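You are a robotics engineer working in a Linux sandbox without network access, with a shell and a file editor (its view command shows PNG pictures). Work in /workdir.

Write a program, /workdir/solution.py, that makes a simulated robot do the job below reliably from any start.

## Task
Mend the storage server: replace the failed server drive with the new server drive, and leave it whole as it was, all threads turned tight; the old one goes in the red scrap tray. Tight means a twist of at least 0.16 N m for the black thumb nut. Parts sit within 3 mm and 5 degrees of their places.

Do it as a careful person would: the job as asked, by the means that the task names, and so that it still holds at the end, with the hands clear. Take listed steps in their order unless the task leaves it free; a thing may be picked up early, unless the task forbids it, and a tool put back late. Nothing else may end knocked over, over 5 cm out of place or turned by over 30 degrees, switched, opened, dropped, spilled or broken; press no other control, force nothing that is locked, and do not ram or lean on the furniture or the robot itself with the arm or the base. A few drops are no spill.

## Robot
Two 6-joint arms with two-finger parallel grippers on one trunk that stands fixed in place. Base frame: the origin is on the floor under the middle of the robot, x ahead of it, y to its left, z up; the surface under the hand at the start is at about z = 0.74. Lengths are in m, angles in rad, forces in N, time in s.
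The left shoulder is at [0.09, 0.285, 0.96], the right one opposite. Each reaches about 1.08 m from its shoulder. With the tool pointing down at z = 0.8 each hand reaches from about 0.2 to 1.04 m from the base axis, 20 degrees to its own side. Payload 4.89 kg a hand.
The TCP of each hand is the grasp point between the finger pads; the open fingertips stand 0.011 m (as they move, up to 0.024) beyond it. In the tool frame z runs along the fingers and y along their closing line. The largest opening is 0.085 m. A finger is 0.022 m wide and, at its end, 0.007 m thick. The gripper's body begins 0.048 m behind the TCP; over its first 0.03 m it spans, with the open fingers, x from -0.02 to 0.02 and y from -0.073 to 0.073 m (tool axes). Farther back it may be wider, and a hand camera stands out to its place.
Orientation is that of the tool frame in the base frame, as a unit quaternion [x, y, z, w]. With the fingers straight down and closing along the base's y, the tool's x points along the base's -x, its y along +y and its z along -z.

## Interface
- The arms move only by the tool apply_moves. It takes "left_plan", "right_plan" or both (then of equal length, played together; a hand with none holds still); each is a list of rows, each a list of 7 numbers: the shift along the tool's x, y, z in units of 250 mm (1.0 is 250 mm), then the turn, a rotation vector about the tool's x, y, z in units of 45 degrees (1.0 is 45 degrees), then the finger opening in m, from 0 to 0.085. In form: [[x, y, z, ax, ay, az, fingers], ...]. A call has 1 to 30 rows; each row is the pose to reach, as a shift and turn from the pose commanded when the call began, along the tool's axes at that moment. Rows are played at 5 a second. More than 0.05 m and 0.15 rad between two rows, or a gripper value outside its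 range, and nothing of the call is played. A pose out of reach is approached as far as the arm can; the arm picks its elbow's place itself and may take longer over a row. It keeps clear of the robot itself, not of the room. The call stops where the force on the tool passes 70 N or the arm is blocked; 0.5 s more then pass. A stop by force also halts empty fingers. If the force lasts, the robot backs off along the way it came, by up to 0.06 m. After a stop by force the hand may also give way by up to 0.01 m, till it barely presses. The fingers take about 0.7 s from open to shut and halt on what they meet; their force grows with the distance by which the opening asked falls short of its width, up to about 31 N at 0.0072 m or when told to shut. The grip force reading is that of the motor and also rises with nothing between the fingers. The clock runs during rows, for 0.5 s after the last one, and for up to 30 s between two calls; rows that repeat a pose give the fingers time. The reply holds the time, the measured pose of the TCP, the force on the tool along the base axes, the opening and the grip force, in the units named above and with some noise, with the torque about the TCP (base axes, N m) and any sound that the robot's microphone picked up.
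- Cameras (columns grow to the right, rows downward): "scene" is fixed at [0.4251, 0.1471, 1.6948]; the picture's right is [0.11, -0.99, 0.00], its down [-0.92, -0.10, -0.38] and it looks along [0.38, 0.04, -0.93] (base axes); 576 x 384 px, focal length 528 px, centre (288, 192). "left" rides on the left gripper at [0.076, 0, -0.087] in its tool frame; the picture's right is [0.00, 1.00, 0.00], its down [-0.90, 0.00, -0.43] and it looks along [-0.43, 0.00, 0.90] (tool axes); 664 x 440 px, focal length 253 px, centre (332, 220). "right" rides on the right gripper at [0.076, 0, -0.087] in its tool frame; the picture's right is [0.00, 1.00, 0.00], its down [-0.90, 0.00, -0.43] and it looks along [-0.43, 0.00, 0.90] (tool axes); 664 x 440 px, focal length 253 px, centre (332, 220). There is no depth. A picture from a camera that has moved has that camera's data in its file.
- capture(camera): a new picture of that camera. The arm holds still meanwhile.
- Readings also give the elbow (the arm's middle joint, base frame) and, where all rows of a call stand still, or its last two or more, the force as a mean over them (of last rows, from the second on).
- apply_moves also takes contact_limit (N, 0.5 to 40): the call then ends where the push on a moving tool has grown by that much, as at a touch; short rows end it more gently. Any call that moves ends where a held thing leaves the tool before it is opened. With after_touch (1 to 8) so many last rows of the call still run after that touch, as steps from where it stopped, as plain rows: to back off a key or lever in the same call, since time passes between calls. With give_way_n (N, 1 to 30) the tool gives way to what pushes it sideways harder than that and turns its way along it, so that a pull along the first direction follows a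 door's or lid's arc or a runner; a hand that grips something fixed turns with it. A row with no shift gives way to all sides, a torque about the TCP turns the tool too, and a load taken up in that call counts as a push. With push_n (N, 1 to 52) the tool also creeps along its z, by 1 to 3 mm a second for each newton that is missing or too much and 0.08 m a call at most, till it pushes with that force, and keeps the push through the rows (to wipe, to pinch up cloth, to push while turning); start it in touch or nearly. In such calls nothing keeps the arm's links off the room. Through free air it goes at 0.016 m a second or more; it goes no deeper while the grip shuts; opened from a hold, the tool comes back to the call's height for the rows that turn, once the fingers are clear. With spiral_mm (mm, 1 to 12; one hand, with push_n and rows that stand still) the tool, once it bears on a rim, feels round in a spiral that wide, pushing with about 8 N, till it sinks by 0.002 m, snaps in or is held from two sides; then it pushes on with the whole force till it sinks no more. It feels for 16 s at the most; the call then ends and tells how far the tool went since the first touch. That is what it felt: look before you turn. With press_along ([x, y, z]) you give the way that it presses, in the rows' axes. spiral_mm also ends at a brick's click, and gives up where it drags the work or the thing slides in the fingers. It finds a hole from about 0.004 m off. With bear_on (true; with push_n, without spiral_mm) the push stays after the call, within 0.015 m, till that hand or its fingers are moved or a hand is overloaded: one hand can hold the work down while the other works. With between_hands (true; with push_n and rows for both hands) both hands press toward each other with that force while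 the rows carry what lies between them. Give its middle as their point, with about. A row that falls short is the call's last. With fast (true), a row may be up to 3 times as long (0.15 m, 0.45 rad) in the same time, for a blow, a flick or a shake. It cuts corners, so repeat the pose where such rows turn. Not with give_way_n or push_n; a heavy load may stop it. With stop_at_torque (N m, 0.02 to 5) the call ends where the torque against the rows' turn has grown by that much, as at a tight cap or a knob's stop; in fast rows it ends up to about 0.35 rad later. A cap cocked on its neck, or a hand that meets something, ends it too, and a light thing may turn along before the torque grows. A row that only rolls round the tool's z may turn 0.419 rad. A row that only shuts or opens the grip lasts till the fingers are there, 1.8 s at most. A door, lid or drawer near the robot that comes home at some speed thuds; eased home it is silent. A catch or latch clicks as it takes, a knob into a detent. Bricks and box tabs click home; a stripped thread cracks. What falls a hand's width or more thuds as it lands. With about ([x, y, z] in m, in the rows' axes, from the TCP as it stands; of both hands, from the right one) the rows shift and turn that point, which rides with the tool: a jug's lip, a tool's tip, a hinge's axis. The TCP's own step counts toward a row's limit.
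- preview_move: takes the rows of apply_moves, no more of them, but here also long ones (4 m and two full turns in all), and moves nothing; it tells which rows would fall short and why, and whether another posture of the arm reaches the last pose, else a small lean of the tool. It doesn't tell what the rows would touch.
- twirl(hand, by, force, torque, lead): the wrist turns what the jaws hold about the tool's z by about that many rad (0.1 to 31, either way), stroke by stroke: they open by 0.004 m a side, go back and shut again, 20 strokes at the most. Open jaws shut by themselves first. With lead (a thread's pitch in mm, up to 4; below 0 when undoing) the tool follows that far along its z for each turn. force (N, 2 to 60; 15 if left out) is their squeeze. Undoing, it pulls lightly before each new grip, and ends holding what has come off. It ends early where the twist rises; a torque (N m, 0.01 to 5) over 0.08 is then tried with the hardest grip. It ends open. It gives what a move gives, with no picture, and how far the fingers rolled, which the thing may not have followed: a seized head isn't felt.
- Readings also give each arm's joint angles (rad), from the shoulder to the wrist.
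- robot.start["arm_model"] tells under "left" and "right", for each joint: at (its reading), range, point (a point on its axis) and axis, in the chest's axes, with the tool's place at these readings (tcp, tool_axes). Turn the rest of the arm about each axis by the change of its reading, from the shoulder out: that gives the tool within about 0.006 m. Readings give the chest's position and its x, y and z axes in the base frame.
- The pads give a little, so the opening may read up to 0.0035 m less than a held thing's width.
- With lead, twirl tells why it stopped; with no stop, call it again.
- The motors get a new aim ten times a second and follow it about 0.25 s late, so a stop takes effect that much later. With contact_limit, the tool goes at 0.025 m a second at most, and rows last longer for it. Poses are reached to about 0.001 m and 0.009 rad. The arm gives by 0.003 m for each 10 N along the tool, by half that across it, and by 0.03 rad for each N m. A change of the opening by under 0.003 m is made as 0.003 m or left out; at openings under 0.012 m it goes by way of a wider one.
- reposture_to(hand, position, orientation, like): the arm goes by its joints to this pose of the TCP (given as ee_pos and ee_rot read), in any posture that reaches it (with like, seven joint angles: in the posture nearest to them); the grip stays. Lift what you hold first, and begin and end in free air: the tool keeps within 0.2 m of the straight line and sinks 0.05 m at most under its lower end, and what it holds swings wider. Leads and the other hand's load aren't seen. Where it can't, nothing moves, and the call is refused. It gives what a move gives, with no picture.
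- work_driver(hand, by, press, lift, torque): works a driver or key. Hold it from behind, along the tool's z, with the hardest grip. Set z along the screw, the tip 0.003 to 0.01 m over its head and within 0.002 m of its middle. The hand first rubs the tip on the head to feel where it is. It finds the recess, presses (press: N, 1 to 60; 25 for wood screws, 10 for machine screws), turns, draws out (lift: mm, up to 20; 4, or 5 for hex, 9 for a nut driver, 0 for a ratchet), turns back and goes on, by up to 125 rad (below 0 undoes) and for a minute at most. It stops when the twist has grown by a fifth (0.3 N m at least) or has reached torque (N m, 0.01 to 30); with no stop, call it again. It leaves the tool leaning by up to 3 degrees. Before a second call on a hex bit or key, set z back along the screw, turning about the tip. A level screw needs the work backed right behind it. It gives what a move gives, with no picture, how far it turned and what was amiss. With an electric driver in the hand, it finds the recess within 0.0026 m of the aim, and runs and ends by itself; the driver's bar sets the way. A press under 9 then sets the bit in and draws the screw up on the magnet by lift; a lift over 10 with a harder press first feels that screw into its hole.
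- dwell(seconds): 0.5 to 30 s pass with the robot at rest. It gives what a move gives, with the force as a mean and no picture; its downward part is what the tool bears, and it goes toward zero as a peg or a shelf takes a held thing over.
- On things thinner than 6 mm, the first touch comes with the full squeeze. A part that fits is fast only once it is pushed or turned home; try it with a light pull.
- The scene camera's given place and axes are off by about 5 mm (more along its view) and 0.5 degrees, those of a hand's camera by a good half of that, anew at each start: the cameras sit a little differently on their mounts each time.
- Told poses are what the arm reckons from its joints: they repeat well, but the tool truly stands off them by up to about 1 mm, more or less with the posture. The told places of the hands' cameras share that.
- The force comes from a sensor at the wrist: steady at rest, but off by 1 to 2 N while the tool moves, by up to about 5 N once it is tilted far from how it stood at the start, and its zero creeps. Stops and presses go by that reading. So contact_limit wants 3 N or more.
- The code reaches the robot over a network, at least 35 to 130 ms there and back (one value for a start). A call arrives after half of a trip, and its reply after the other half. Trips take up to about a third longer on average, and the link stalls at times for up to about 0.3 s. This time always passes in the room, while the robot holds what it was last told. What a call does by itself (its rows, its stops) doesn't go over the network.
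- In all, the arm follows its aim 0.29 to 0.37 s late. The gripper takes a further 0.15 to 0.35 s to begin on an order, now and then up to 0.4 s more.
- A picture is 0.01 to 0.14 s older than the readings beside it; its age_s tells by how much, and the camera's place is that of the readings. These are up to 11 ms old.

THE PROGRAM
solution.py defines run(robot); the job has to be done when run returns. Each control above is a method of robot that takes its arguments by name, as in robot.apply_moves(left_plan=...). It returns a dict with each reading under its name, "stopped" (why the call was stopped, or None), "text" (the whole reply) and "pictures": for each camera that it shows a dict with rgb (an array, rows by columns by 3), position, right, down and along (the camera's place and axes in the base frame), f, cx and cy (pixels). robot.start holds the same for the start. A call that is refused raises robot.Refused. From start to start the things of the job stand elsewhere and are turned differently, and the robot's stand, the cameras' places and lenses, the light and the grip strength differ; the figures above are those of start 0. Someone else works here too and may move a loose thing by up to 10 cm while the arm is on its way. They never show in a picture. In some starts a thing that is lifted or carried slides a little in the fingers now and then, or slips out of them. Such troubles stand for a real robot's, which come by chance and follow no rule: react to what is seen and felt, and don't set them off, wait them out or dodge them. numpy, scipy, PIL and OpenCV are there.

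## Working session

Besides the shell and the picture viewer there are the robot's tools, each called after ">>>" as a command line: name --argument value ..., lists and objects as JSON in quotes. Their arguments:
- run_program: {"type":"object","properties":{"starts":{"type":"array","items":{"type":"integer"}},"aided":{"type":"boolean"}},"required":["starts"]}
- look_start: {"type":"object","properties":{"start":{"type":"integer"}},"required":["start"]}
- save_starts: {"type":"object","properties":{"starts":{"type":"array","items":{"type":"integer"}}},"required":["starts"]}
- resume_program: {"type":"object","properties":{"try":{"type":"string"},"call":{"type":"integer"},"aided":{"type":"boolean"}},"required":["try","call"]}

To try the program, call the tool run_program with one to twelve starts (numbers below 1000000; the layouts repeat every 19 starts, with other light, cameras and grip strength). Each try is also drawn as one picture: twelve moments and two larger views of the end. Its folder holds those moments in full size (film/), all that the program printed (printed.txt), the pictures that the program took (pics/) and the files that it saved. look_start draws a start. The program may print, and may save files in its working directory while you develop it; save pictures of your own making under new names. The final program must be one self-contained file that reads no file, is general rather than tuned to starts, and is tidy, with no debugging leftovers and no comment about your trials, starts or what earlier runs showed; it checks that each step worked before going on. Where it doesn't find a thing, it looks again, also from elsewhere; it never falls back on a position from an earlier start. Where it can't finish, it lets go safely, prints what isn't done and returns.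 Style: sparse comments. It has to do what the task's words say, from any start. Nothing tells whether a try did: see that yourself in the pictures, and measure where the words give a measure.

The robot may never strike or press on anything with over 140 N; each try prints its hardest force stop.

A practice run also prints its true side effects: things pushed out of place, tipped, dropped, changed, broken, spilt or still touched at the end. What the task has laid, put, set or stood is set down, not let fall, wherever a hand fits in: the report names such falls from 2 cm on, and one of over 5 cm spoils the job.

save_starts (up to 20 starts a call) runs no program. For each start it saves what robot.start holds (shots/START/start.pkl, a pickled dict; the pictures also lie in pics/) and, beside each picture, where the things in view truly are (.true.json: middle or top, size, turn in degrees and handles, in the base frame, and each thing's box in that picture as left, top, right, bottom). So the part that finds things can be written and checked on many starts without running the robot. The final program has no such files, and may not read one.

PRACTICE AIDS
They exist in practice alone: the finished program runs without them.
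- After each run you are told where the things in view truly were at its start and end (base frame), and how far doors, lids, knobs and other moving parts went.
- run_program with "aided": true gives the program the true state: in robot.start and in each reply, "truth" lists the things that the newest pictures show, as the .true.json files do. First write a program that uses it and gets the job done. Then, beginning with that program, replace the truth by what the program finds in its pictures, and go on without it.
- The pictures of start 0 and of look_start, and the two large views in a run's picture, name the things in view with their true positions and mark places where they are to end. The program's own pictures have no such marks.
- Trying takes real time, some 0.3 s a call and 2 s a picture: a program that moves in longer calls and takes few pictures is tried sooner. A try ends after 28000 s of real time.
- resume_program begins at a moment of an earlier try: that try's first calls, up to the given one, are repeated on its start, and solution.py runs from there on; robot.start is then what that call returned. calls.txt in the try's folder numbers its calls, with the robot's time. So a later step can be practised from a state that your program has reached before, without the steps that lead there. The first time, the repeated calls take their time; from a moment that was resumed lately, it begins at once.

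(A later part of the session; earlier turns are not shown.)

>>> run_program --starts '[81,82,83,84,85,86,87,88,89,90,91,92]' --aided false

```text
start 81: the program ran to its end; ended at 796 s after 182 calls; force stops 0; side effects: none; picture: runs/031_start81/film.png
truly, at the start (base frame, m): storage server middle [0.789, 0.004, 0.804], turned -73.0 degrees; server hood middle [0.789, 0.004, 0.844], turned -73.0 degrees; server drive middle [0.813, 0.171, 0.794], turned -92.0 degrees; black thumb nut middle [0.768, 0.071, 0.867], turned -73.0 degrees; black thumb nut middle [0.81, -0.062, 0.867], turned -73.0 degrees; red scrap tray top [0.84, -0.173, 0.744], turned -90.0 degrees; socket frame middle [0.644, 0.307, 0.751], turned -90.0 degrees; tall thumb nut middle [0.758, 0.283, 0.763], turned 90.0 degrees; blue heat sink middle [0.712, 0.313, 0.752], turned -82.0 degrees; processor middle [0.642, 0.389, 0.755], turned 0.0 degrees; charger box middle [0.658, -0.464, 0.757], turned -2.0 degrees; gold heat sink middle [0.704, 0.387, 0.756], turned -94.0 degrees; tall thumb nut middle [0.803, 0.283, 0.763], turned 90.0 degrees; cooler tray middle [0.76, 0.343, 0.748], turned -90.0 degrees; cooler fan middle [0.77, 0.379, 0.751], turned -95.0 degrees; drive holder middle [0.813, 0.171, 0.757], turned -92.0 degrees
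truly, at the end (base frame, m): storage server middle [0.789, 0.004, 0.804], turned -73.0 degrees; server hood middle [0.79, 0.005, 0.844], turned -73.0 degrees; server drive middle [0.813, 0.171, 0.794], turned -92.0 degrees; black thumb nut middle [0.697, 0.135, 0.749], turned -129.0 degrees; black thumb nut middle [0.735, -0.032, 0.752], turned -166.0 degrees; red scrap tray top [0.84, -0.173, 0.744], turned -90.0 degrees; charger box middle [0.658, -0.464, 0.757], turned -2.0 degrees; processor middle [0.642, 0.389, 0.755], turned 0.0 degrees; mouse box middle [0.658, -0.559, 0.758], turned 3.0 degrees; socket frame middle [0.644, 0.307, 0.751], turned -90.0 degrees; gold heat sink middle [0.704, 0.387, 0.756], turned -94.0 degrees
taking off nut 2: the nut slipped out of the fingers
taking off nut 2: something is in the way
taking off nut 2: something is in the way
taking off nut 2: something is in the way
taking off nut 2: something is in the way
Not done: taking off nut 2, taking off the hood, finding the failed drive, scrapping the failed drive, fitting the new drive, checking the drives, putting on the hood, tightening nut 1, tightening nut 2

start 82: the program ran to its end; ended at 1170 s after 254 calls; force stops 0; side effects: none; picture: runs/031_start82/film.png
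truly, at the start (base frame, m): storage server middle [0.846, 0.117, 0.804], turned -91.0 degrees; server hood middle [0.846, 0.117, 0.844], turned -91.0 degrees; server drive middle [0.674, 0.191, 0.794], turned -68.0 degrees; black thumb nut middle [0.847, 0.187, 0.867], turned -91.0 degrees; black thumb nut middle [0.844, 0.047, 0.867], turned -91.0 degrees; red scrap tray top [0.79, -0.073, 0.744], turned -90.0 degrees; socket frame middle [0.594, 0.407, 0.751], turned -90.0 degrees; drive holder middle [0.674, 0.191, 0.757], turned -68.0 degrees; charger box middle [0.608, -0.364, 0.757], turned -2.0 degrees; tall thumb nut middle [0.708, 0.383, 0.763], turned 90.0 degrees; blue heat sink middle [0.662, 0.413, 0.752], turned -82.0 degrees; memory box middle [0.718, -0.379, 0.75], turned -87.0 degrees; return label middle [0.843, -0.404, 0.815], turned -90.0 degrees; processor middle [0.592, 0.489, 0.755], turned 0.0 degrees; tall thumb nut middle [0.753, 0.383, 0.763], turned 90.0 degrees; red scrap tray middle [0.79, -0.073, 0.754], turned -90.0 degrees
truly, at the end (base frame, m): storage server middle [0.845, 0.117, 0.804], turned -91.0 degrees; server hood middle [0.845, 0.116, 0.844], turned -91.0 degrees; black thumb nut middle [0.846, 0.187, 0.867], turned -122.0 degrees; black thumb nut middle [0.844, 0.047, 0.867], turned -125.0 degrees; failed server drive middle [0.787, -0.073, 0.749], turned 174.0 degrees; red scrap tray top [0.793, -0.073, 0.744], turned -90.0 degrees; processor middle [0.592, 0.489, 0.755], turned 0.0 degrees; mouse box middle [0.608, -0.459, 0.758], turned 3.0 degrees; socket frame middle [0.594, 0.407, 0.751], turned -90.0 degrees; charger box middle [0.608, -0.364, 0.757], turned -2.0 degrees; gold heat sink middle [0.654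, 0.487, 0.756], turned -94.0 degrees; blue heat sink middle [0.662, 0.413, 0.752], turned -82.0 degrees; brown carton left bottom flap middle [0.591, -0.639, 0.748], turned to 0.0 degrees (shut 90.0, open 0.0); tall thumb nut middle [0.708, 0.383, 0.763], turned 90.0 degrees; brown carton front bottom flap middle [0.587, -0.674, 0.742], turned to 0.0 degrees (shut 90.0, open 0.0); cooler tray middle [0.71, 0.443, 0.748], turned -90.0 degrees
truly, parts that move: brown carton left bottom flap turns from 90 (shut) to 0 (open) degrees: 0 at the start, 0 to 0 on the way, 0 at the end; brown carton front bottom flap turns from 90 (shut) to 0 (open) degrees: 0 at the start, 0 to 0 on the way, 0 at the end; brown carton left wall turns from 90 (shut) to 0 (open) degrees: 2 at the start, 2 to 2 on the way, 2 at the end
The server is mended.

start 83: the program ran to its end; ended at 1602 s after 406 calls; force stops 0; side effects: none; picture: runs/031_start83/film.png
truly, at the start (base frame, m): storage server middle [0.83, 0.108, 0.804], turned -100.0 degrees; server hood middle [0.83, 0.108, 0.844], turned -100.0 degrees; server drive middle [0.882, 0.276, 0.794], turned -70.0 degrees; black thumb nut middle [0.842, 0.177, 0.867], turned -100.0 degrees; black thumb nut middle [0.818, 0.04, 0.867], turned -100.0 degrees; red scrap tray top [0.84, -0.073, 0.744], turned -90.0 degrees; socket frame middle [0.644, 0.407, 0.751], turned -90.0 degrees; tall thumb nut middle [0.758, 0.383, 0.763], turned 90.0 degrees; charger box middle [0.658, -0.364, 0.757], turned -2.0 degrees; blue heat sink middle [0.712, 0.413, 0.752], turned -82.0 degrees; tall thumb nut middle [0.803, 0.383, 0.763], turned 90.0 degrees; red scrap tray middle [0.84, -0.073, 0.754], turned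 -90.0 degrees; processor middle [0.642, 0.489, 0.755], turned 0.0 degrees; gold heat sink middle [0.704, 0.487, 0.756], turned -94.0 degrees; cooler tray middle [0.76, 0.443, 0.748], turned -90.0 degrees; memory box middle [0.768, -0.379, 0.75], turned -87.0 degrees
truly, at the end (base frame, m): storage server middle [0.83, 0.109, 0.804], turned -100.0 degrees; server hood middle [0.83, 0.109, 0.844], turned -100.0 degrees; black thumb nut middle [0.842, 0.178, 0.867], turned -152.0 degrees; black thumb nut middle [0.818, 0.04, 0.867], turned 79.0 degrees; failed server drive middle [0.836, -0.073, 0.749], turned 6.0 degrees; red scrap tray top [0.844, -0.073, 0.744], turned -90.0 degrees; mouse box middle [0.658, -0.459, 0.758], turned 3.0 degrees; charger box middle [0.658, -0.364, 0.757], turned -2.0 degrees; brown carton left bottom flap middle [0.641, -0.639, 0.748], turned to 0.0 degrees (shut 90.0, open 0.0)
truly, parts that move: brown carton left bottom flap turns from 90 (shut) to 0 (open) degrees: 0 at the start, 0 to 0 on the way, 0 at the end
taking off nut 2: the nut slipped out of the fingers
taking off nut 2: the nut slipped out of the fingers
taking off nut 2: the nut slipped out of the fingers
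The server is mended.

start 84: the program ran to its end; ended at 1186 s after 252 calls; force stops 0; side effects: none; picture: runs/031_start84/film.png
truly, at the start (base frame, m): storage server middle [0.829, -0.04, 0.804], turned -85.0 degrees; server hood middle [0.829, -0.04, 0.844], turned -85.0 degrees; server drive middle [0.851, 0.124, 0.794], turned -86.0 degrees; black thumb nut middle [0.823, 0.03, 0.867], turned -85.0 degrees; black thumb nut middle [0.834, -0.11, 0.867], turned -85.0 degrees; red scrap tray top [0.89, -0.223, 0.744], turned -90.0 degrees; socket frame middle [0.694, 0.257, 0.751], turned -90.0 degrees; processor middle [0.692, 0.339, 0.755], turned 0.0 degrees
truly, at the end (base frame, m): storage server middle [0.828, -0.04, 0.804], turned -86.0 degrees; server hood middle [0.827, -0.04, 0.844], turned -86.0 degrees; black thumb nut middle [0.824, 0.03, 0.867], turned -152.0 degrees; black thumb nut middle [0.833, -0.109, 0.867], turned 176.0 degrees; failed server drive middle [0.885, -0.223, 0.749], turned 174.0 degrees; red scrap tray top [0.892, -0.222, 0.744], turned -90.0 degrees; charger box middle [0.708, -0.514, 0.757], turned -2.0 degrees; processor middle [0.692, 0.339, 0.755], turned 0.0 degrees
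The server is mended.

start 85: the program ran to its end; ended at 1269 s after 297 calls; force stops 0; side effects: none; picture: runs/031_start85/film.png
truly, at the start (base frame, m): storage server middle [0.816, -0.036, 0.804], turned -86.0 degrees; server hood middle [0.816, -0.036, 0.844], turned -86.0 degrees; server drive middle [0.95, 0.146, 0.794], turned -88.0 degrees; black thumb nut middle [0.812, 0.034, 0.867], turned -86.0 degrees; black thumb nut middle [0.821, -0.106, 0.867], turned -86.0 degrees; red scrap tray top [0.89, -0.223, 0.744], turned -90.0 degrees; socket frame middle [0.694, 0.257, 0.751], turned -90.0 degrees; processor middle [0.692, 0.339, 0.755], turned 0.0 degrees; blue heat sink middle [0.762, 0.263, 0.752], turned -82.0 degrees; gold heat sink middle [0.754, 0.337, 0.756], turned -94.0 degrees; tall thumb nut middle [0.808, 0.233, 0.763], turned 90.0 degrees
truly, at the end (base frame, m): storage server middle [0.816, -0.036, 0.804], turned -87.0 degrees; server hood middle [0.816, -0.035, 0.844], turned -88.0 degrees; black thumb nut middle [0.813, 0.034, 0.867], turned -47.0 degrees; black thumb nut middle [0.819, -0.106, 0.867], turned 176.0 degrees; failed server drive middle [0.883, -0.223, 0.749], turned 173.0 degrees; red scrap tray top [0.894, -0.223, 0.744], turned -90.0 degrees; charger box middle [0.708, -0.514, 0.757], turned -2.0 degrees; processor middle [0.692, 0.339, 0.755], turned 0.0 degrees
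tightening nut 1: the nut is not where it was put
The server is mended.

start 86: the program ran to its end; ended at 1172 s after 244 calls; force stops 0; side effects: none; picture: runs/031_start86/film.png
truly, at the start (base frame, m): storage server middle [0.775, 0.061, 0.804], turned -88.0 degrees; server hood middle [0.775, 0.061, 0.844], turned -88.0 degrees; server drive middle [0.899, 0.217, 0.794], turned -94.0 degrees; black thumb nut middle [0.773, 0.131, 0.867], turned -88.0 degrees; black thumb nut middle [0.777, -0.009, 0.867], turned -88.0 degrees; red scrap tray top [0.84, -0.123, 0.744], turned -90.0 degrees; socket frame middle [0.644, 0.357, 0.751], turned -90.0 degrees; tall thumb nut middle [0.758, 0.333, 0.763], turned 90.0 degrees; processor middle [0.642, 0.439, 0.755], turned 0.0 degrees; blue heat sink middle [0.712, 0.363, 0.752], turned -82.0 degrees; gold heat sink middle [0.704, 0.437, 0.756], turned -94.0 degrees; tall thumb nut middle [0.803, 0.333, 0.763], turned 90.0 degrees; cooler tray middle [0.76, 0.393, 0.748], turned -90.0 degrees; charger box middle [0.658, -0.414, 0.757], turned -2.0 degrees; cooler fan middle [0.77, 0.429, 0.751], turned -95.0 degrees; tall thumb nut middle [0.848, 0.333, 0.763], turned 90.0 degrees
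truly, at the end (base frame, m): storage server middle [0.774, 0.061, 0.804], turned -88.0 degrees; server hood middle [0.774, 0.06, 0.844], turned -88.0 degrees; black thumb nut middle [0.772, 0.131, 0.867], turned -128.0 degrees; black thumb nut middle [0.777, -0.009, 0.867], turned 170.0 degrees; failed server drive middle [0.835, -0.124, 0.749], turned 172.0 degrees; red scrap tray top [0.843, -0.123, 0.744], turned -90.0 degrees; processor middle [0.642, 0.439, 0.755], turned 0.0 degrees; mouse box middle [0.658, -0.509, 0.758], turned 3.0 degrees; charger box middle [0.658, -0.414, 0.757], turned -2.0 degrees; socket frame middle [0.644, 0.357, 0.751], turned -90.0 degrees; gold heat sink middle [0.704, 0.437, 0.756], turned -94.0 degrees; blue heat sink middle [0.712, 0.363, 0.752], turned -82.0 degrees
The server is mended.

start 87: the program ran to its end; ended at 1336 s after 329 calls; force stops 0; side effects: none; picture: runs/031_start87/film.png
truly, at the start (base frame, m): storage server middle [0.69, 0.099, 0.804], turned -100.0 degrees; server hood middle [0.69, 0.099, 0.844], turned -100.0 degrees; server drive middle [0.733, 0.267, 0.794], turned -99.0 degrees; black thumb nut middle [0.702, 0.168, 0.867], turned -100.0 degrees; black thumb nut middle [0.678, 0.03, 0.867], turned -100.0 degrees; red scrap tray top [0.74, -0.073, 0.744], turned -90.0 degrees; tall thumb nut middle [0.658, 0.383, 0.763], turned 90.0 degrees; blue heat sink middle [0.612, 0.413, 0.752], turned -82.0 degrees; socket frame middle [0.544, 0.407, 0.751], turned -90.0 degrees; gold heat sink middle [0.604, 0.487, 0.756], turned -94.0 degrees; tall thumb nut middle [0.703, 0.383, 0.763], turned 90.0 degrees; processor middle [0.542, 0.489, 0.755], turned 0.0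 degrees; cooler tray middle [0.66, 0.443, 0.748], turned -90.0 degrees; cooler fan middle [0.67, 0.479, 0.751], turned -95.0 degrees; tall thumb nut middle [0.748, 0.383, 0.763], turned 90.0 degrees; red scrap tray middle [0.74, -0.073, 0.754], turned -90.0 degrees
truly, at the end (base frame, m): storage server middle [0.69, 0.099, 0.804], turned -100.0 degrees; server hood middle [0.69, 0.099, 0.844], turned -100.0 degrees; black thumb nut middle [0.702, 0.168, 0.867], turned -118.0 degrees; black thumb nut middle [0.678, 0.03, 0.867], turned -130.0 degrees; failed server drive middle [0.736, -0.073, 0.749], turned 6.0 degrees; red scrap tray top [0.744, -0.073, 0.744], turned -90.0 degrees; processor middle [0.542, 0.489, 0.755], turned 0.0 degrees; mouse box middle [0.558, -0.459, 0.758], turned 3.0 degrees; socket frame middle [0.544, 0.407, 0.751], turned -90.0 degrees; charger box middle [0.558, -0.364, 0.757], turned -2.0 degrees; gold heat sink middle [0.604, 0.487, 0.756], turned -94.0 degrees; blue heat sink middle [0.612, 0.413, 0.752], turned -82.0 degrees; tall thumb nut middle [0.658, 0.383, 0.763], turned 90.0 degrees; brown carton left bottom flap middle [0.541, -0.639, 0.748], turned to 0.0 degrees (shut 90.0, open 0.0); cooler tray middle [0.66, 0.443, 0.748], turned -90.0 degrees; cooler fan middle [0.67, 0.479, 0.751], turned -95.0 degrees
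truly, parts that move: brown carton left bottom flap turns from 90 (shut) to 0 (open) degrees: 0 at the start, 0 to 0 on the way, 0 at the end; brown carton front bottom flap turns from 90 (shut) to 0 (open) degrees: 0 at the start, 0 to 0 on the way, 0 at the end; brown carton left wall turns from 90 (shut) to 0 (open) degrees: 2 at the start, 2 to 2 on the way, 2 at the end
tightening nut 1: the nut is not where it was put
tightening nut 1: the nut slipped out of the fingers
The server is mended.

start 88: the program ran to its end; ended at 1180 s after 254 calls; force stops 0; side effects: none; picture: runs/031_start88/film.png
truly, at the start (base frame, m): storage server middle [0.55, -0.074, 0.804], turned -117.0 degrees; server hood middle [0.55, -0.074, 0.844], turned -117.0 degrees; server drive middle [0.741, 0.111, 0.794], turned -105.0 degrees; black thumb nut middle [0.583, -0.012, 0.867], turned -117.0 degrees; black thumb nut middle [0.518, -0.136, 0.867], turned -117.0 degrees; red scrap tray top [0.735, -0.166, 0.744], turned -16.0 degrees; return label middle [0.743, -0.554, 0.815], turned -90.0 degrees; tall thumb nut middle [0.608, 0.233, 0.763], turned 90.0 degrees; label feeder middle [0.769, -0.554, 0.777], turned -90.0 degrees; socket frame middle [0.494, 0.257, 0.751], turned -90.0 degrees; blue heat sink middle [0.562, 0.263, 0.752], turned -82.0 degrees; tall thumb nut middle [0.653, 0.233, 0.763], turned 90.0 degrees; memory box middle [0.618, -0.529, 0.75], turned -87.0 degrees; gold heat sink middle [0.554, 0.337, 0.756], turned -94.0 degrees; processor middle [0.492, 0.339, 0.755], turned 0.0 degrees; tall thumb nut middle [0.698, 0.233, 0.763], turned 90.0 degrees
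truly, at the end (base frame, m): storage server middle [0.55, -0.074, 0.804], turned -118.0 degrees; server hood middle [0.55, -0.074, 0.844], turned -117.0 degrees; server drive middle [0.571, -0.034, 0.8], turned -118.0 degrees; server drive middle [0.557, -0.061, 0.8], turned -118.0 degrees; server drive middle [0.543, -0.087, 0.8], turned -117.0 degrees; server drive middle [0.529, -0.114, 0.8], turned -118.0 degrees; black thumb nut middle [0.582, -0.012, 0.867], turned 157.0 degrees; black thumb nut middle [0.518, -0.136, 0.867], turned 174.0 degrees; failed server drive middle [0.734, -0.171, 0.749], turned 81.0 degrees; red scrap tray top [0.736, -0.165, 0.744], turned -16.0 degrees; charger box middle [0.508, -0.514, 0.757], turned -2.0 degrees; processor middle [0.492, 0.339, 0.755], turned 0.0 degrees; mouse box middle [0.508, -0.609, 0.758], turned 3.0 degrees; gold heat sink middle [0.554, 0.337, 0.756], turned -94.0 degrees; memory box middle [0.618, -0.529, 0.75], turned -87.0 degrees; mainboard middle [0.625, 0.545, 0.762], turned -90.0 degrees
The server is mended.

start 89: the program ran to its end; ended at 1178 s after 245 calls; force stops 0; side effects: none; picture: runs/031_start89/film.png
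truly, at the start (base frame, m): storage server middle [0.724, 0.065, 0.804], turned -89.0 degrees; server hood middle [0.724, 0.065, 0.844], turned -89.0 degrees; server drive middle [0.742, 0.211, 0.794], turned -88.0 degrees; black thumb nut middle [0.723, 0.135, 0.867], turned -89.0 degrees; black thumb nut middle [0.725, -0.005, 0.867], turned -89.0 degrees; red scrap tray top [0.74, -0.123, 0.744], turned -90.0 degrees; return label middle [0.793, -0.454, 0.815], turned -90.0 degrees; red scrap tray middle [0.74, -0.123, 0.754], turned -90.0 degrees; charger box middle [0.558, -0.414, 0.757], turned -2.0 degrees; memory box middle [0.668, -0.429, 0.75], turned -87.0 degrees; socket frame middle [0.544, 0.357, 0.751], turned -90.0 degrees; tall thumb nut middle [0.658, 0.333, 0.763], turned 90.0 degrees; label feeder middle [0.819, -0.454, 0.777], turned -90.0 degrees; blue heat sink middle [0.612, 0.363, 0.752], turned -82.0 degrees; tall thumb nut middle [0.703, 0.333, 0.763], turned 90.0 degrees; processor middle [0.542, 0.439, 0.755], turned 0.0 degrees
truly, at the end (base frame, m): storage server middle [0.724, 0.065, 0.804], turned -89.0 degrees; server hood middle [0.723, 0.065, 0.844], turned -89.0 degrees; black thumb nut middle [0.723, 0.135, 0.867], turned -97.0 degrees; black thumb nut middle [0.724, -0.005, 0.867], turned -179.0 degrees; failed server drive middle [0.735, -0.123, 0.749], turned 173.0 degrees; red scrap tray top [0.742, -0.123, 0.744], turned -90.0 degrees; processor middle [0.542, 0.439, 0.755], turned 0.0 degrees; mouse box middle [0.558, -0.509, 0.758], turned 3.0 degrees; charger box middle [0.558, -0.414, 0.757], turned -2.0 degrees; socket frame middle [0.544, 0.357, 0.751], turned -90.0 degrees; gold heat sink middle [0.604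, 0.437, 0.756], turned -94.0 degrees; blue heat sink middle [0.612, 0.363, 0.752], turned -82.0 degrees; tall thumb nut middle [0.658, 0.333, 0.763], turned 90.0 degrees; cooler fan middle [0.67, 0.429, 0.751], turned -95.0 degrees; memory box middle [0.668, -0.429, 0.75], turned -87.0 degrees; cooler tray middle [0.66, 0.393, 0.748], turned -90.0 degrees
truly, parts that move: brown carton left bottom flap turns from 90 (shut) to 0 (open) degrees: 0 at the start, 0 to 0 on the way, 0 at the end
The server is mended.

start 90: the program ran to its end; ended at 1132 s after 242 calls; force stops 0; side effects: none; picture: runs/031_start90/film.png
truly, at the start (base frame, m): storage server middle [0.651, -0.085, 0.804], turned -63.0 degrees; server hood middle [0.651, -0.085, 0.844], turned -63.0 degrees; server drive middle [0.619, 0.078, 0.794], turned -94.0 degrees; black thumb nut middle [0.619, -0.023, 0.867], turned -63.0 degrees; black thumb nut middle [0.683, -0.148, 0.867], turned -63.0 degrees; red scrap tray top [0.69, -0.273, 0.744], turned -90.0 degrees; red scrap tray middle [0.69, -0.273, 0.754], turned -90.0 degrees; tall thumb nut middle [0.608, 0.183, 0.763], turned 90.0 degrees; tall thumb nut middle [0.653, 0.183, 0.763], turned 90.0 degrees; blue heat sink middle [0.562, 0.213, 0.752], turned -82.0 degrees; socket frame middle [0.494, 0.207, 0.751], turned -90.0 degrees; gold heat sink middle [0.554, 0.287, 0.756], turned -94.0 degrees; tall thumb nut middle [0.698, 0.183, 0.763], turned 90.0 degrees; processor middle [0.492, 0.289, 0.755], turned 0.0 degrees; charger box middle [0.508, -0.564, 0.757], turned -2.0 degrees; cooler tray middle [0.61, 0.243, 0.748], turned -90.0 degrees
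truly, at the end (base frame, m): storage server middle [0.651, -0.086, 0.804], turned -63.0 degrees; server hood middle [0.651, -0.086, 0.844], turned -63.0 degrees; server drive middle [0.657, -0.099, 0.8], turned -63.0 degrees; black thumb nut middle [0.619, -0.023, 0.867], turned -153.0 degrees; black thumb nut middle [0.682, -0.148, 0.867], turned -126.0 degrees; failed server drive middle [0.686, -0.272, 0.749], turned 172.0 degrees; red scrap tray top [0.693, -0.273, 0.744], turned -90.0 degrees; charger box middle [0.508, -0.564, 0.757], turned -2.0 degrees; processor middle [0.492, 0.289, 0.755], turned 0.0 degrees; mainboard middle [0.625, 0.495, 0.762], turned -90.0 degrees; mouse box middle [0.508, -0.659, 0.758], turned 3.0 degrees; memory box middle [0.618, -0.579, 0.75], turned -87.0 degrees; gold heat sink middle [0.554, 0.287, 0.756], turned -94.0 degrees; return label middle [0.743, -0.604, 0.815], turned -90.0 degrees; cooler fan middle [0.62, 0.279, 0.751], turned -95.0 degrees; socket frame middle [0.494, 0.207, 0.751], turned -90.0 degrees
The server is mended.

start 91: the program ran to its end; ended at 1271 s after 291 calls; force stops 0; side effects: none; picture: runs/031_start91/film.png
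truly, at the start (base frame, m): storage server middle [0.693, -0.03, 0.804], turned -95.0 degrees; server hood middle [0.693, -0.03, 0.844], turned -95.0 degrees; server drive middle [0.806, 0.139, 0.794], turned -84.0 degrees; black thumb nut middle [0.698, 0.04, 0.867], turned -95.0 degrees; black thumb nut middle [0.687, -0.099, 0.867], turned -95.0 degrees; red scrap tray top [0.84, -0.223, 0.744], turned -90.0 degrees; socket frame middle [0.644, 0.257, 0.751], turned -90.0 degrees; tall thumb nut middle [0.758, 0.233, 0.763], turned 90.0 degrees; blue heat sink middle [0.712, 0.263, 0.752], turned -82.0 degrees; processor middle [0.642, 0.339, 0.755], turned 0.0 degrees; tall thumb nut middle [0.803, 0.233, 0.763], turned 90.0 degrees; gold heat sink middle [0.704, 0.337, 0.756], turned -94.0 degrees; cooler tray middle [0.76, 0.293, 0.748], turned -90.0 degrees; drive holder middle [0.806, 0.139, 0.757], turned -84.0 degrees; red scrap tray middle [0.84, -0.223, 0.754], turned -90.0 degrees; tall thumb nut middle [0.848, 0.233, 0.763], turned 90.0 degrees
truly, at the end (base frame, m): storage server middle [0.692, -0.03, 0.804], turned -95.0 degrees; server hood middle [0.693, -0.029, 0.844], turned -95.0 degrees; black thumb nut middle [0.698, 0.04, 0.867], turned -122.0 degrees; black thumb nut middle [0.687, -0.099, 0.867], turned 165.0 degrees; failed server drive middle [0.835, -0.227, 0.749], turned 170.0 degrees; red scrap tray top [0.842, -0.223, 0.744], turned -90.0 degrees; charger box middle [0.658, -0.514, 0.757], turned -2.0 degrees; processor middle [0.642, 0.339, 0.755], turned 0.0 degrees; mouse box middle [0.658, -0.609, 0.758], turned 3.0 degrees; gold heat sink middle [0.704, 0.337, 0.756], turned -94.0 degrees
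taking off the hood: the hood slipped out of the fingers
putting on the hood: the hood slipped out of the fingers
The server is mended.

start 92: the program ran to its end; ended at 1214 s after 250 calls; force stops 0; side effects: none; picture: runs/031_start92/film.png
truly, at the start (base frame, m): storage server middle [0.751, -0.047, 0.804], turned -94.0 degrees; server hood middle [0.751, -0.047, 0.844], turned -94.0 degrees; server drive middle [0.582, 0.054, 0.794], turned -59.0 degrees; black thumb nut middle [0.756, 0.023, 0.867], turned -94.0 degrees; black thumb nut middle [0.746, -0.117, 0.867], turned -94.0 degrees; red scrap tray top [0.74, -0.223, 0.744], turned -90.0 degrees; drive holder middle [0.582, 0.054, 0.757], turned -59.0 degrees; tall thumb nut middle [0.658, 0.233, 0.763], turned 90.0 degrees; socket frame middle [0.544, 0.257, 0.751], turned -90.0 degrees; blue heat sink middle [0.612, 0.263, 0.752], turned -82.0 degrees; tall thumb nut middle [0.703, 0.233, 0.763], turned 90.0 degrees; processor middle [0.542, 0.339, 0.755], turned 0.0 degrees; cooler tray middle [0.66, 0.293, 0.748], turned -90.0 degrees; tall thumb nut middle [0.748, 0.233, 0.763], turned 90.0 degrees; gold heat sink middle [0.604, 0.337, 0.756], turned -94.0 degrees; cooler fan middle [0.67, 0.329, 0.751], turned -95.0 degrees
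truly, at the end (base frame, m): storage server middle [0.75, -0.047, 0.804], turned -94.0 degrees; server hood middle [0.75, -0.048, 0.844], turned -94.0 degrees; black thumb nut middle [0.755, 0.023, 0.867], turned 150.0 degrees; black thumb nut middle [0.746, -0.117, 0.867], turned -162.0 degrees; failed server drive middle [0.734, -0.226, 0.749], turned 167.0 degrees; red scrap tray top [0.744, -0.223, 0.744], turned -90.0 degrees; charger box middle [0.558, -0.514, 0.757], turned -2.0 degrees; processor middle [0.542, 0.339, 0.755], turned 0.0 degrees; mouse box middle [0.558, -0.609, 0.758], turned 3.0 degrees; gold heat sink middle [0.604, 0.337, 0.756], turned -94.0 degrees; memory box middle [0.668, -0.529, 0.75], turned -87.0 degrees; socket frame middle [0.544, 0.257, 0.751], turned -90.0 degrees; mainboard middle [0.675, 0.545, 0.762], turned -90.0 degrees; cooler fan middle [0.67, 0.329, 0.751], turned -95.0 degrees; blue heat sink middle [0.612, 0.263, 0.752], turned -82.0 degrees; fan box middle [0.673, -0.634, 0.753], turned -95.0 degrees
scrapping the failed drive: the failed drive is not seen in the tray
The server is mended.
```

```bash
cd /workdir; ls runs/031_start81 runs/031_start81/pics | head -100; sed -n 95,190p runs/031_start81/calls.txt | cut -c1-220
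```

```text
runs/031_start81:
calls.txt
film
film.png
pics
printed.txt
solution.py

runs/031_start81/pics:
000_left.json
000_left.png
000_right.json
000_right.png
000_scene.json
000_scene.png
003_left.json
003_left.png
004_right.json
004_right.png
008_left.json
008_left.png
009_right.json
009_right.png
013_left.json
013_left.png
016_left.json
016_left.png
018_left.json
018_left.png
021_left.json
021_left.png
023_left.json
023_left.png
027_right.json
027_right.png
030_right.json
030_right.png
032_right.json
032_right.png
035_right.json
035_right.png
037_right.json
037_right.png
041_left.json
041_left.png
042_right.json
042_right.png
046_left.json
046_left.png
077_left.json
077_left.png
082_right.json
082_right.png
107_right.json
107_right.png
109_right.json
109_right.png
111_right.json
111_right.png
114_right.json
114_right.png
117_right.json
117_right.png
119_right.json
119_right.png
121_right.json
121_right.png
123_right.json
123_right.png
134_right.json
134_right.png
136_right.json
136_right.png
138_right.json
138_right.png
141_right.json
141_right.png
144_right.json
144_right.png
146_right.json
146_right.png
148_right.json
148_right.png
150_right.json
150_right.png
161_right.json
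161_right.png
163_right.json
163_right.png
165_right.json
165_right.png
167_right.json
167_right.png
171_right.json
171_right.png
173_right.json
173_right.png
175_right.json
175_right.png
177_right.json
95 544.5 s capture
96 546.5 s apply_moves
97 546.5 s capture
98 550.1 s apply_moves
99 550.2 s capture
100 562.5 s apply_moves
101 567.2 s apply_moves
102 570.9 s apply_moves
103 572.2 s apply_moves
104 573.5 s apply_moves
105 574.9 s apply_moves
106 576.6 s apply_moves
107 581.3 s apply_moves
108 584.9 s apply_moves
109 584.9 s capture
110 588.5 s apply_moves
111 588.6 s capture
112 590.5 s apply_moves
113 590.6 s capture
114 594.2 s apply_moves
115 594.2 s capture
116 608.7 s apply_moves
117 610.2 s apply_moves
118 610.3 s capture
119 613.9 s apply_moves
120 613.9 s capture
121 615.9 s apply_moves
122 616.0 s capture
123 619.5 s apply_moves
124 619.6 s capture
125 631.8 s apply_moves
126 636.5 s apply_moves
127 640.3 s apply_moves
128 641.6 s apply_moves
129 643.0 s apply_moves
130 644.3 s apply_moves
131 646.0 s apply_moves
132 650.8 s apply_moves
133 654.3 s apply_moves
134 654.4 s capture
135 657.9 s apply_moves
136 658.0 s capture
137 660.0 s apply_moves
138 660.0 s capture
139 663.6 s apply_moves
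140 663.7 s capture
141 679.6 s apply_moves
142 681.2 s apply_moves
143 681.2 s capture
144 684.8 s apply_moves
145 684.9 s capture
146 686.8 s apply_moves
147 686.9 s capture
148 690.5 s apply_moves
149 690.5 s capture
150 702.8 s apply_moves
151 708.3 s apply_moves
152 712.3 s apply_moves
153 713.7 s apply_moves
154 715.0 s apply_moves
155 716.3 s apply_moves
156 718.0 s apply_moves
157 723.6 s apply_moves
158 727.1 s apply_moves
159 727.2 s capture
160 730.8 s apply_moves
161 730.8 s capture
162 732.8 s apply_moves
163 732.9 s capture
164 736.4 s apply_moves
165 736.5 s capture
166 752.0 s apply_moves
167 753.5 s apply_moves
168 753.6 s capture
169 757.2 s apply_moves
170 757.2 s capture
171 759.2 s apply_moves
172 759.3 s capture
173 763.1 s apply_moves
174 763.2 s capture
175 776.9 s apply_moves
176 781.6 s apply_moves
177 785.4 s apply_moves
178 786.8 s apply_moves
179 788.0 s apply_moves
180 789.4 s apply_moves
181 791.1 s apply_moves
182 795.8 s apply_moves
```

View /workdir/runs/031_start81/film.png

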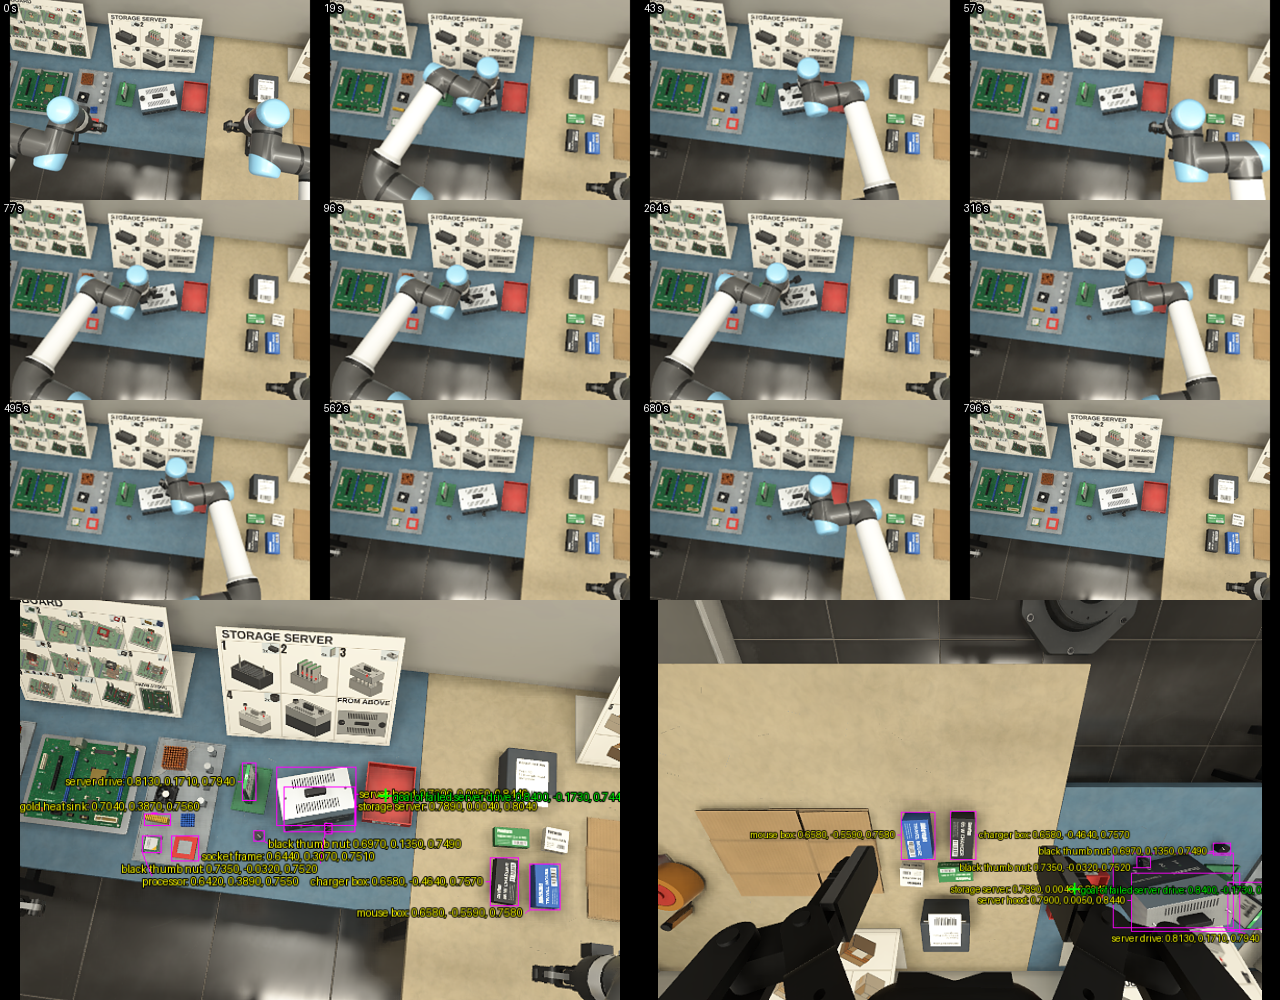

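```bash
cd /workdir; python3 - <<'E'
from PIL import Image
import glob
fs=['runs/031_start81/pics/%03d_right.png'%n for n in (107,109,111,114,117,119,121,123,171)]
ims=[Image.open(f) for f in fs]
W,H=ims[0].size
m=Image.new('RGB',(W*3,H*3))
for k,i in enumerate(ims): m.paste(i,(k%3*W,k//3*H))
m.save('tmp/a.png')
E
sed -n 60,95p runs/031_start81/calls.txt; cat runs/031_start81/pics/111_right.json
```

```text
60 291.8 s apply_moves
61 295.5 s apply_moves
62 300.1 s apply_moves
63 300.1 s capture
64 301.5 s apply_moves
65 304.1 s apply_moves
66 308.8 s apply_moves
67 310.5 s apply_moves
68 315.6 s apply_moves
69 320.6 s apply_moves
70 322.3 s apply_moves
71 327.4 s apply_moves
72 329.0 s apply_moves
73 398.5 s twirl
74 462.4 s twirl
75 495.0 s twirl
76 497.1 s apply_moves
77 498.6 s apply_moves
78 503.8 s apply_moves
79 505.1 s apply_moves
80 507.9 s apply_moves
81 509.5 s apply_moves
82 511.2 s apply_moves
83 514.7 s apply_moves
84 514.8 s capture
85 518.4 s apply_moves
86 518.4 s capture
87 520.4 s apply_moves
88 520.5 s capture
89 524.0 s apply_moves
90 524.1 s capture
91 539.3 s apply_moves
92 540.8 s apply_moves
93 540.9 s capture
94 544.5 s apply_moves
95 544.5 s capture
{"position": [0.6993, -0.1369, 1.0156], "right": [0.0001, 1.0, 0.0033], "down": [0.9019, -0.0015, 0.4319], "along": [0.4319, 0.0029, -0.9019], "f": 253.3, "cx": 332.0, "cy": 220.0, "age_s": 0.047}
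```

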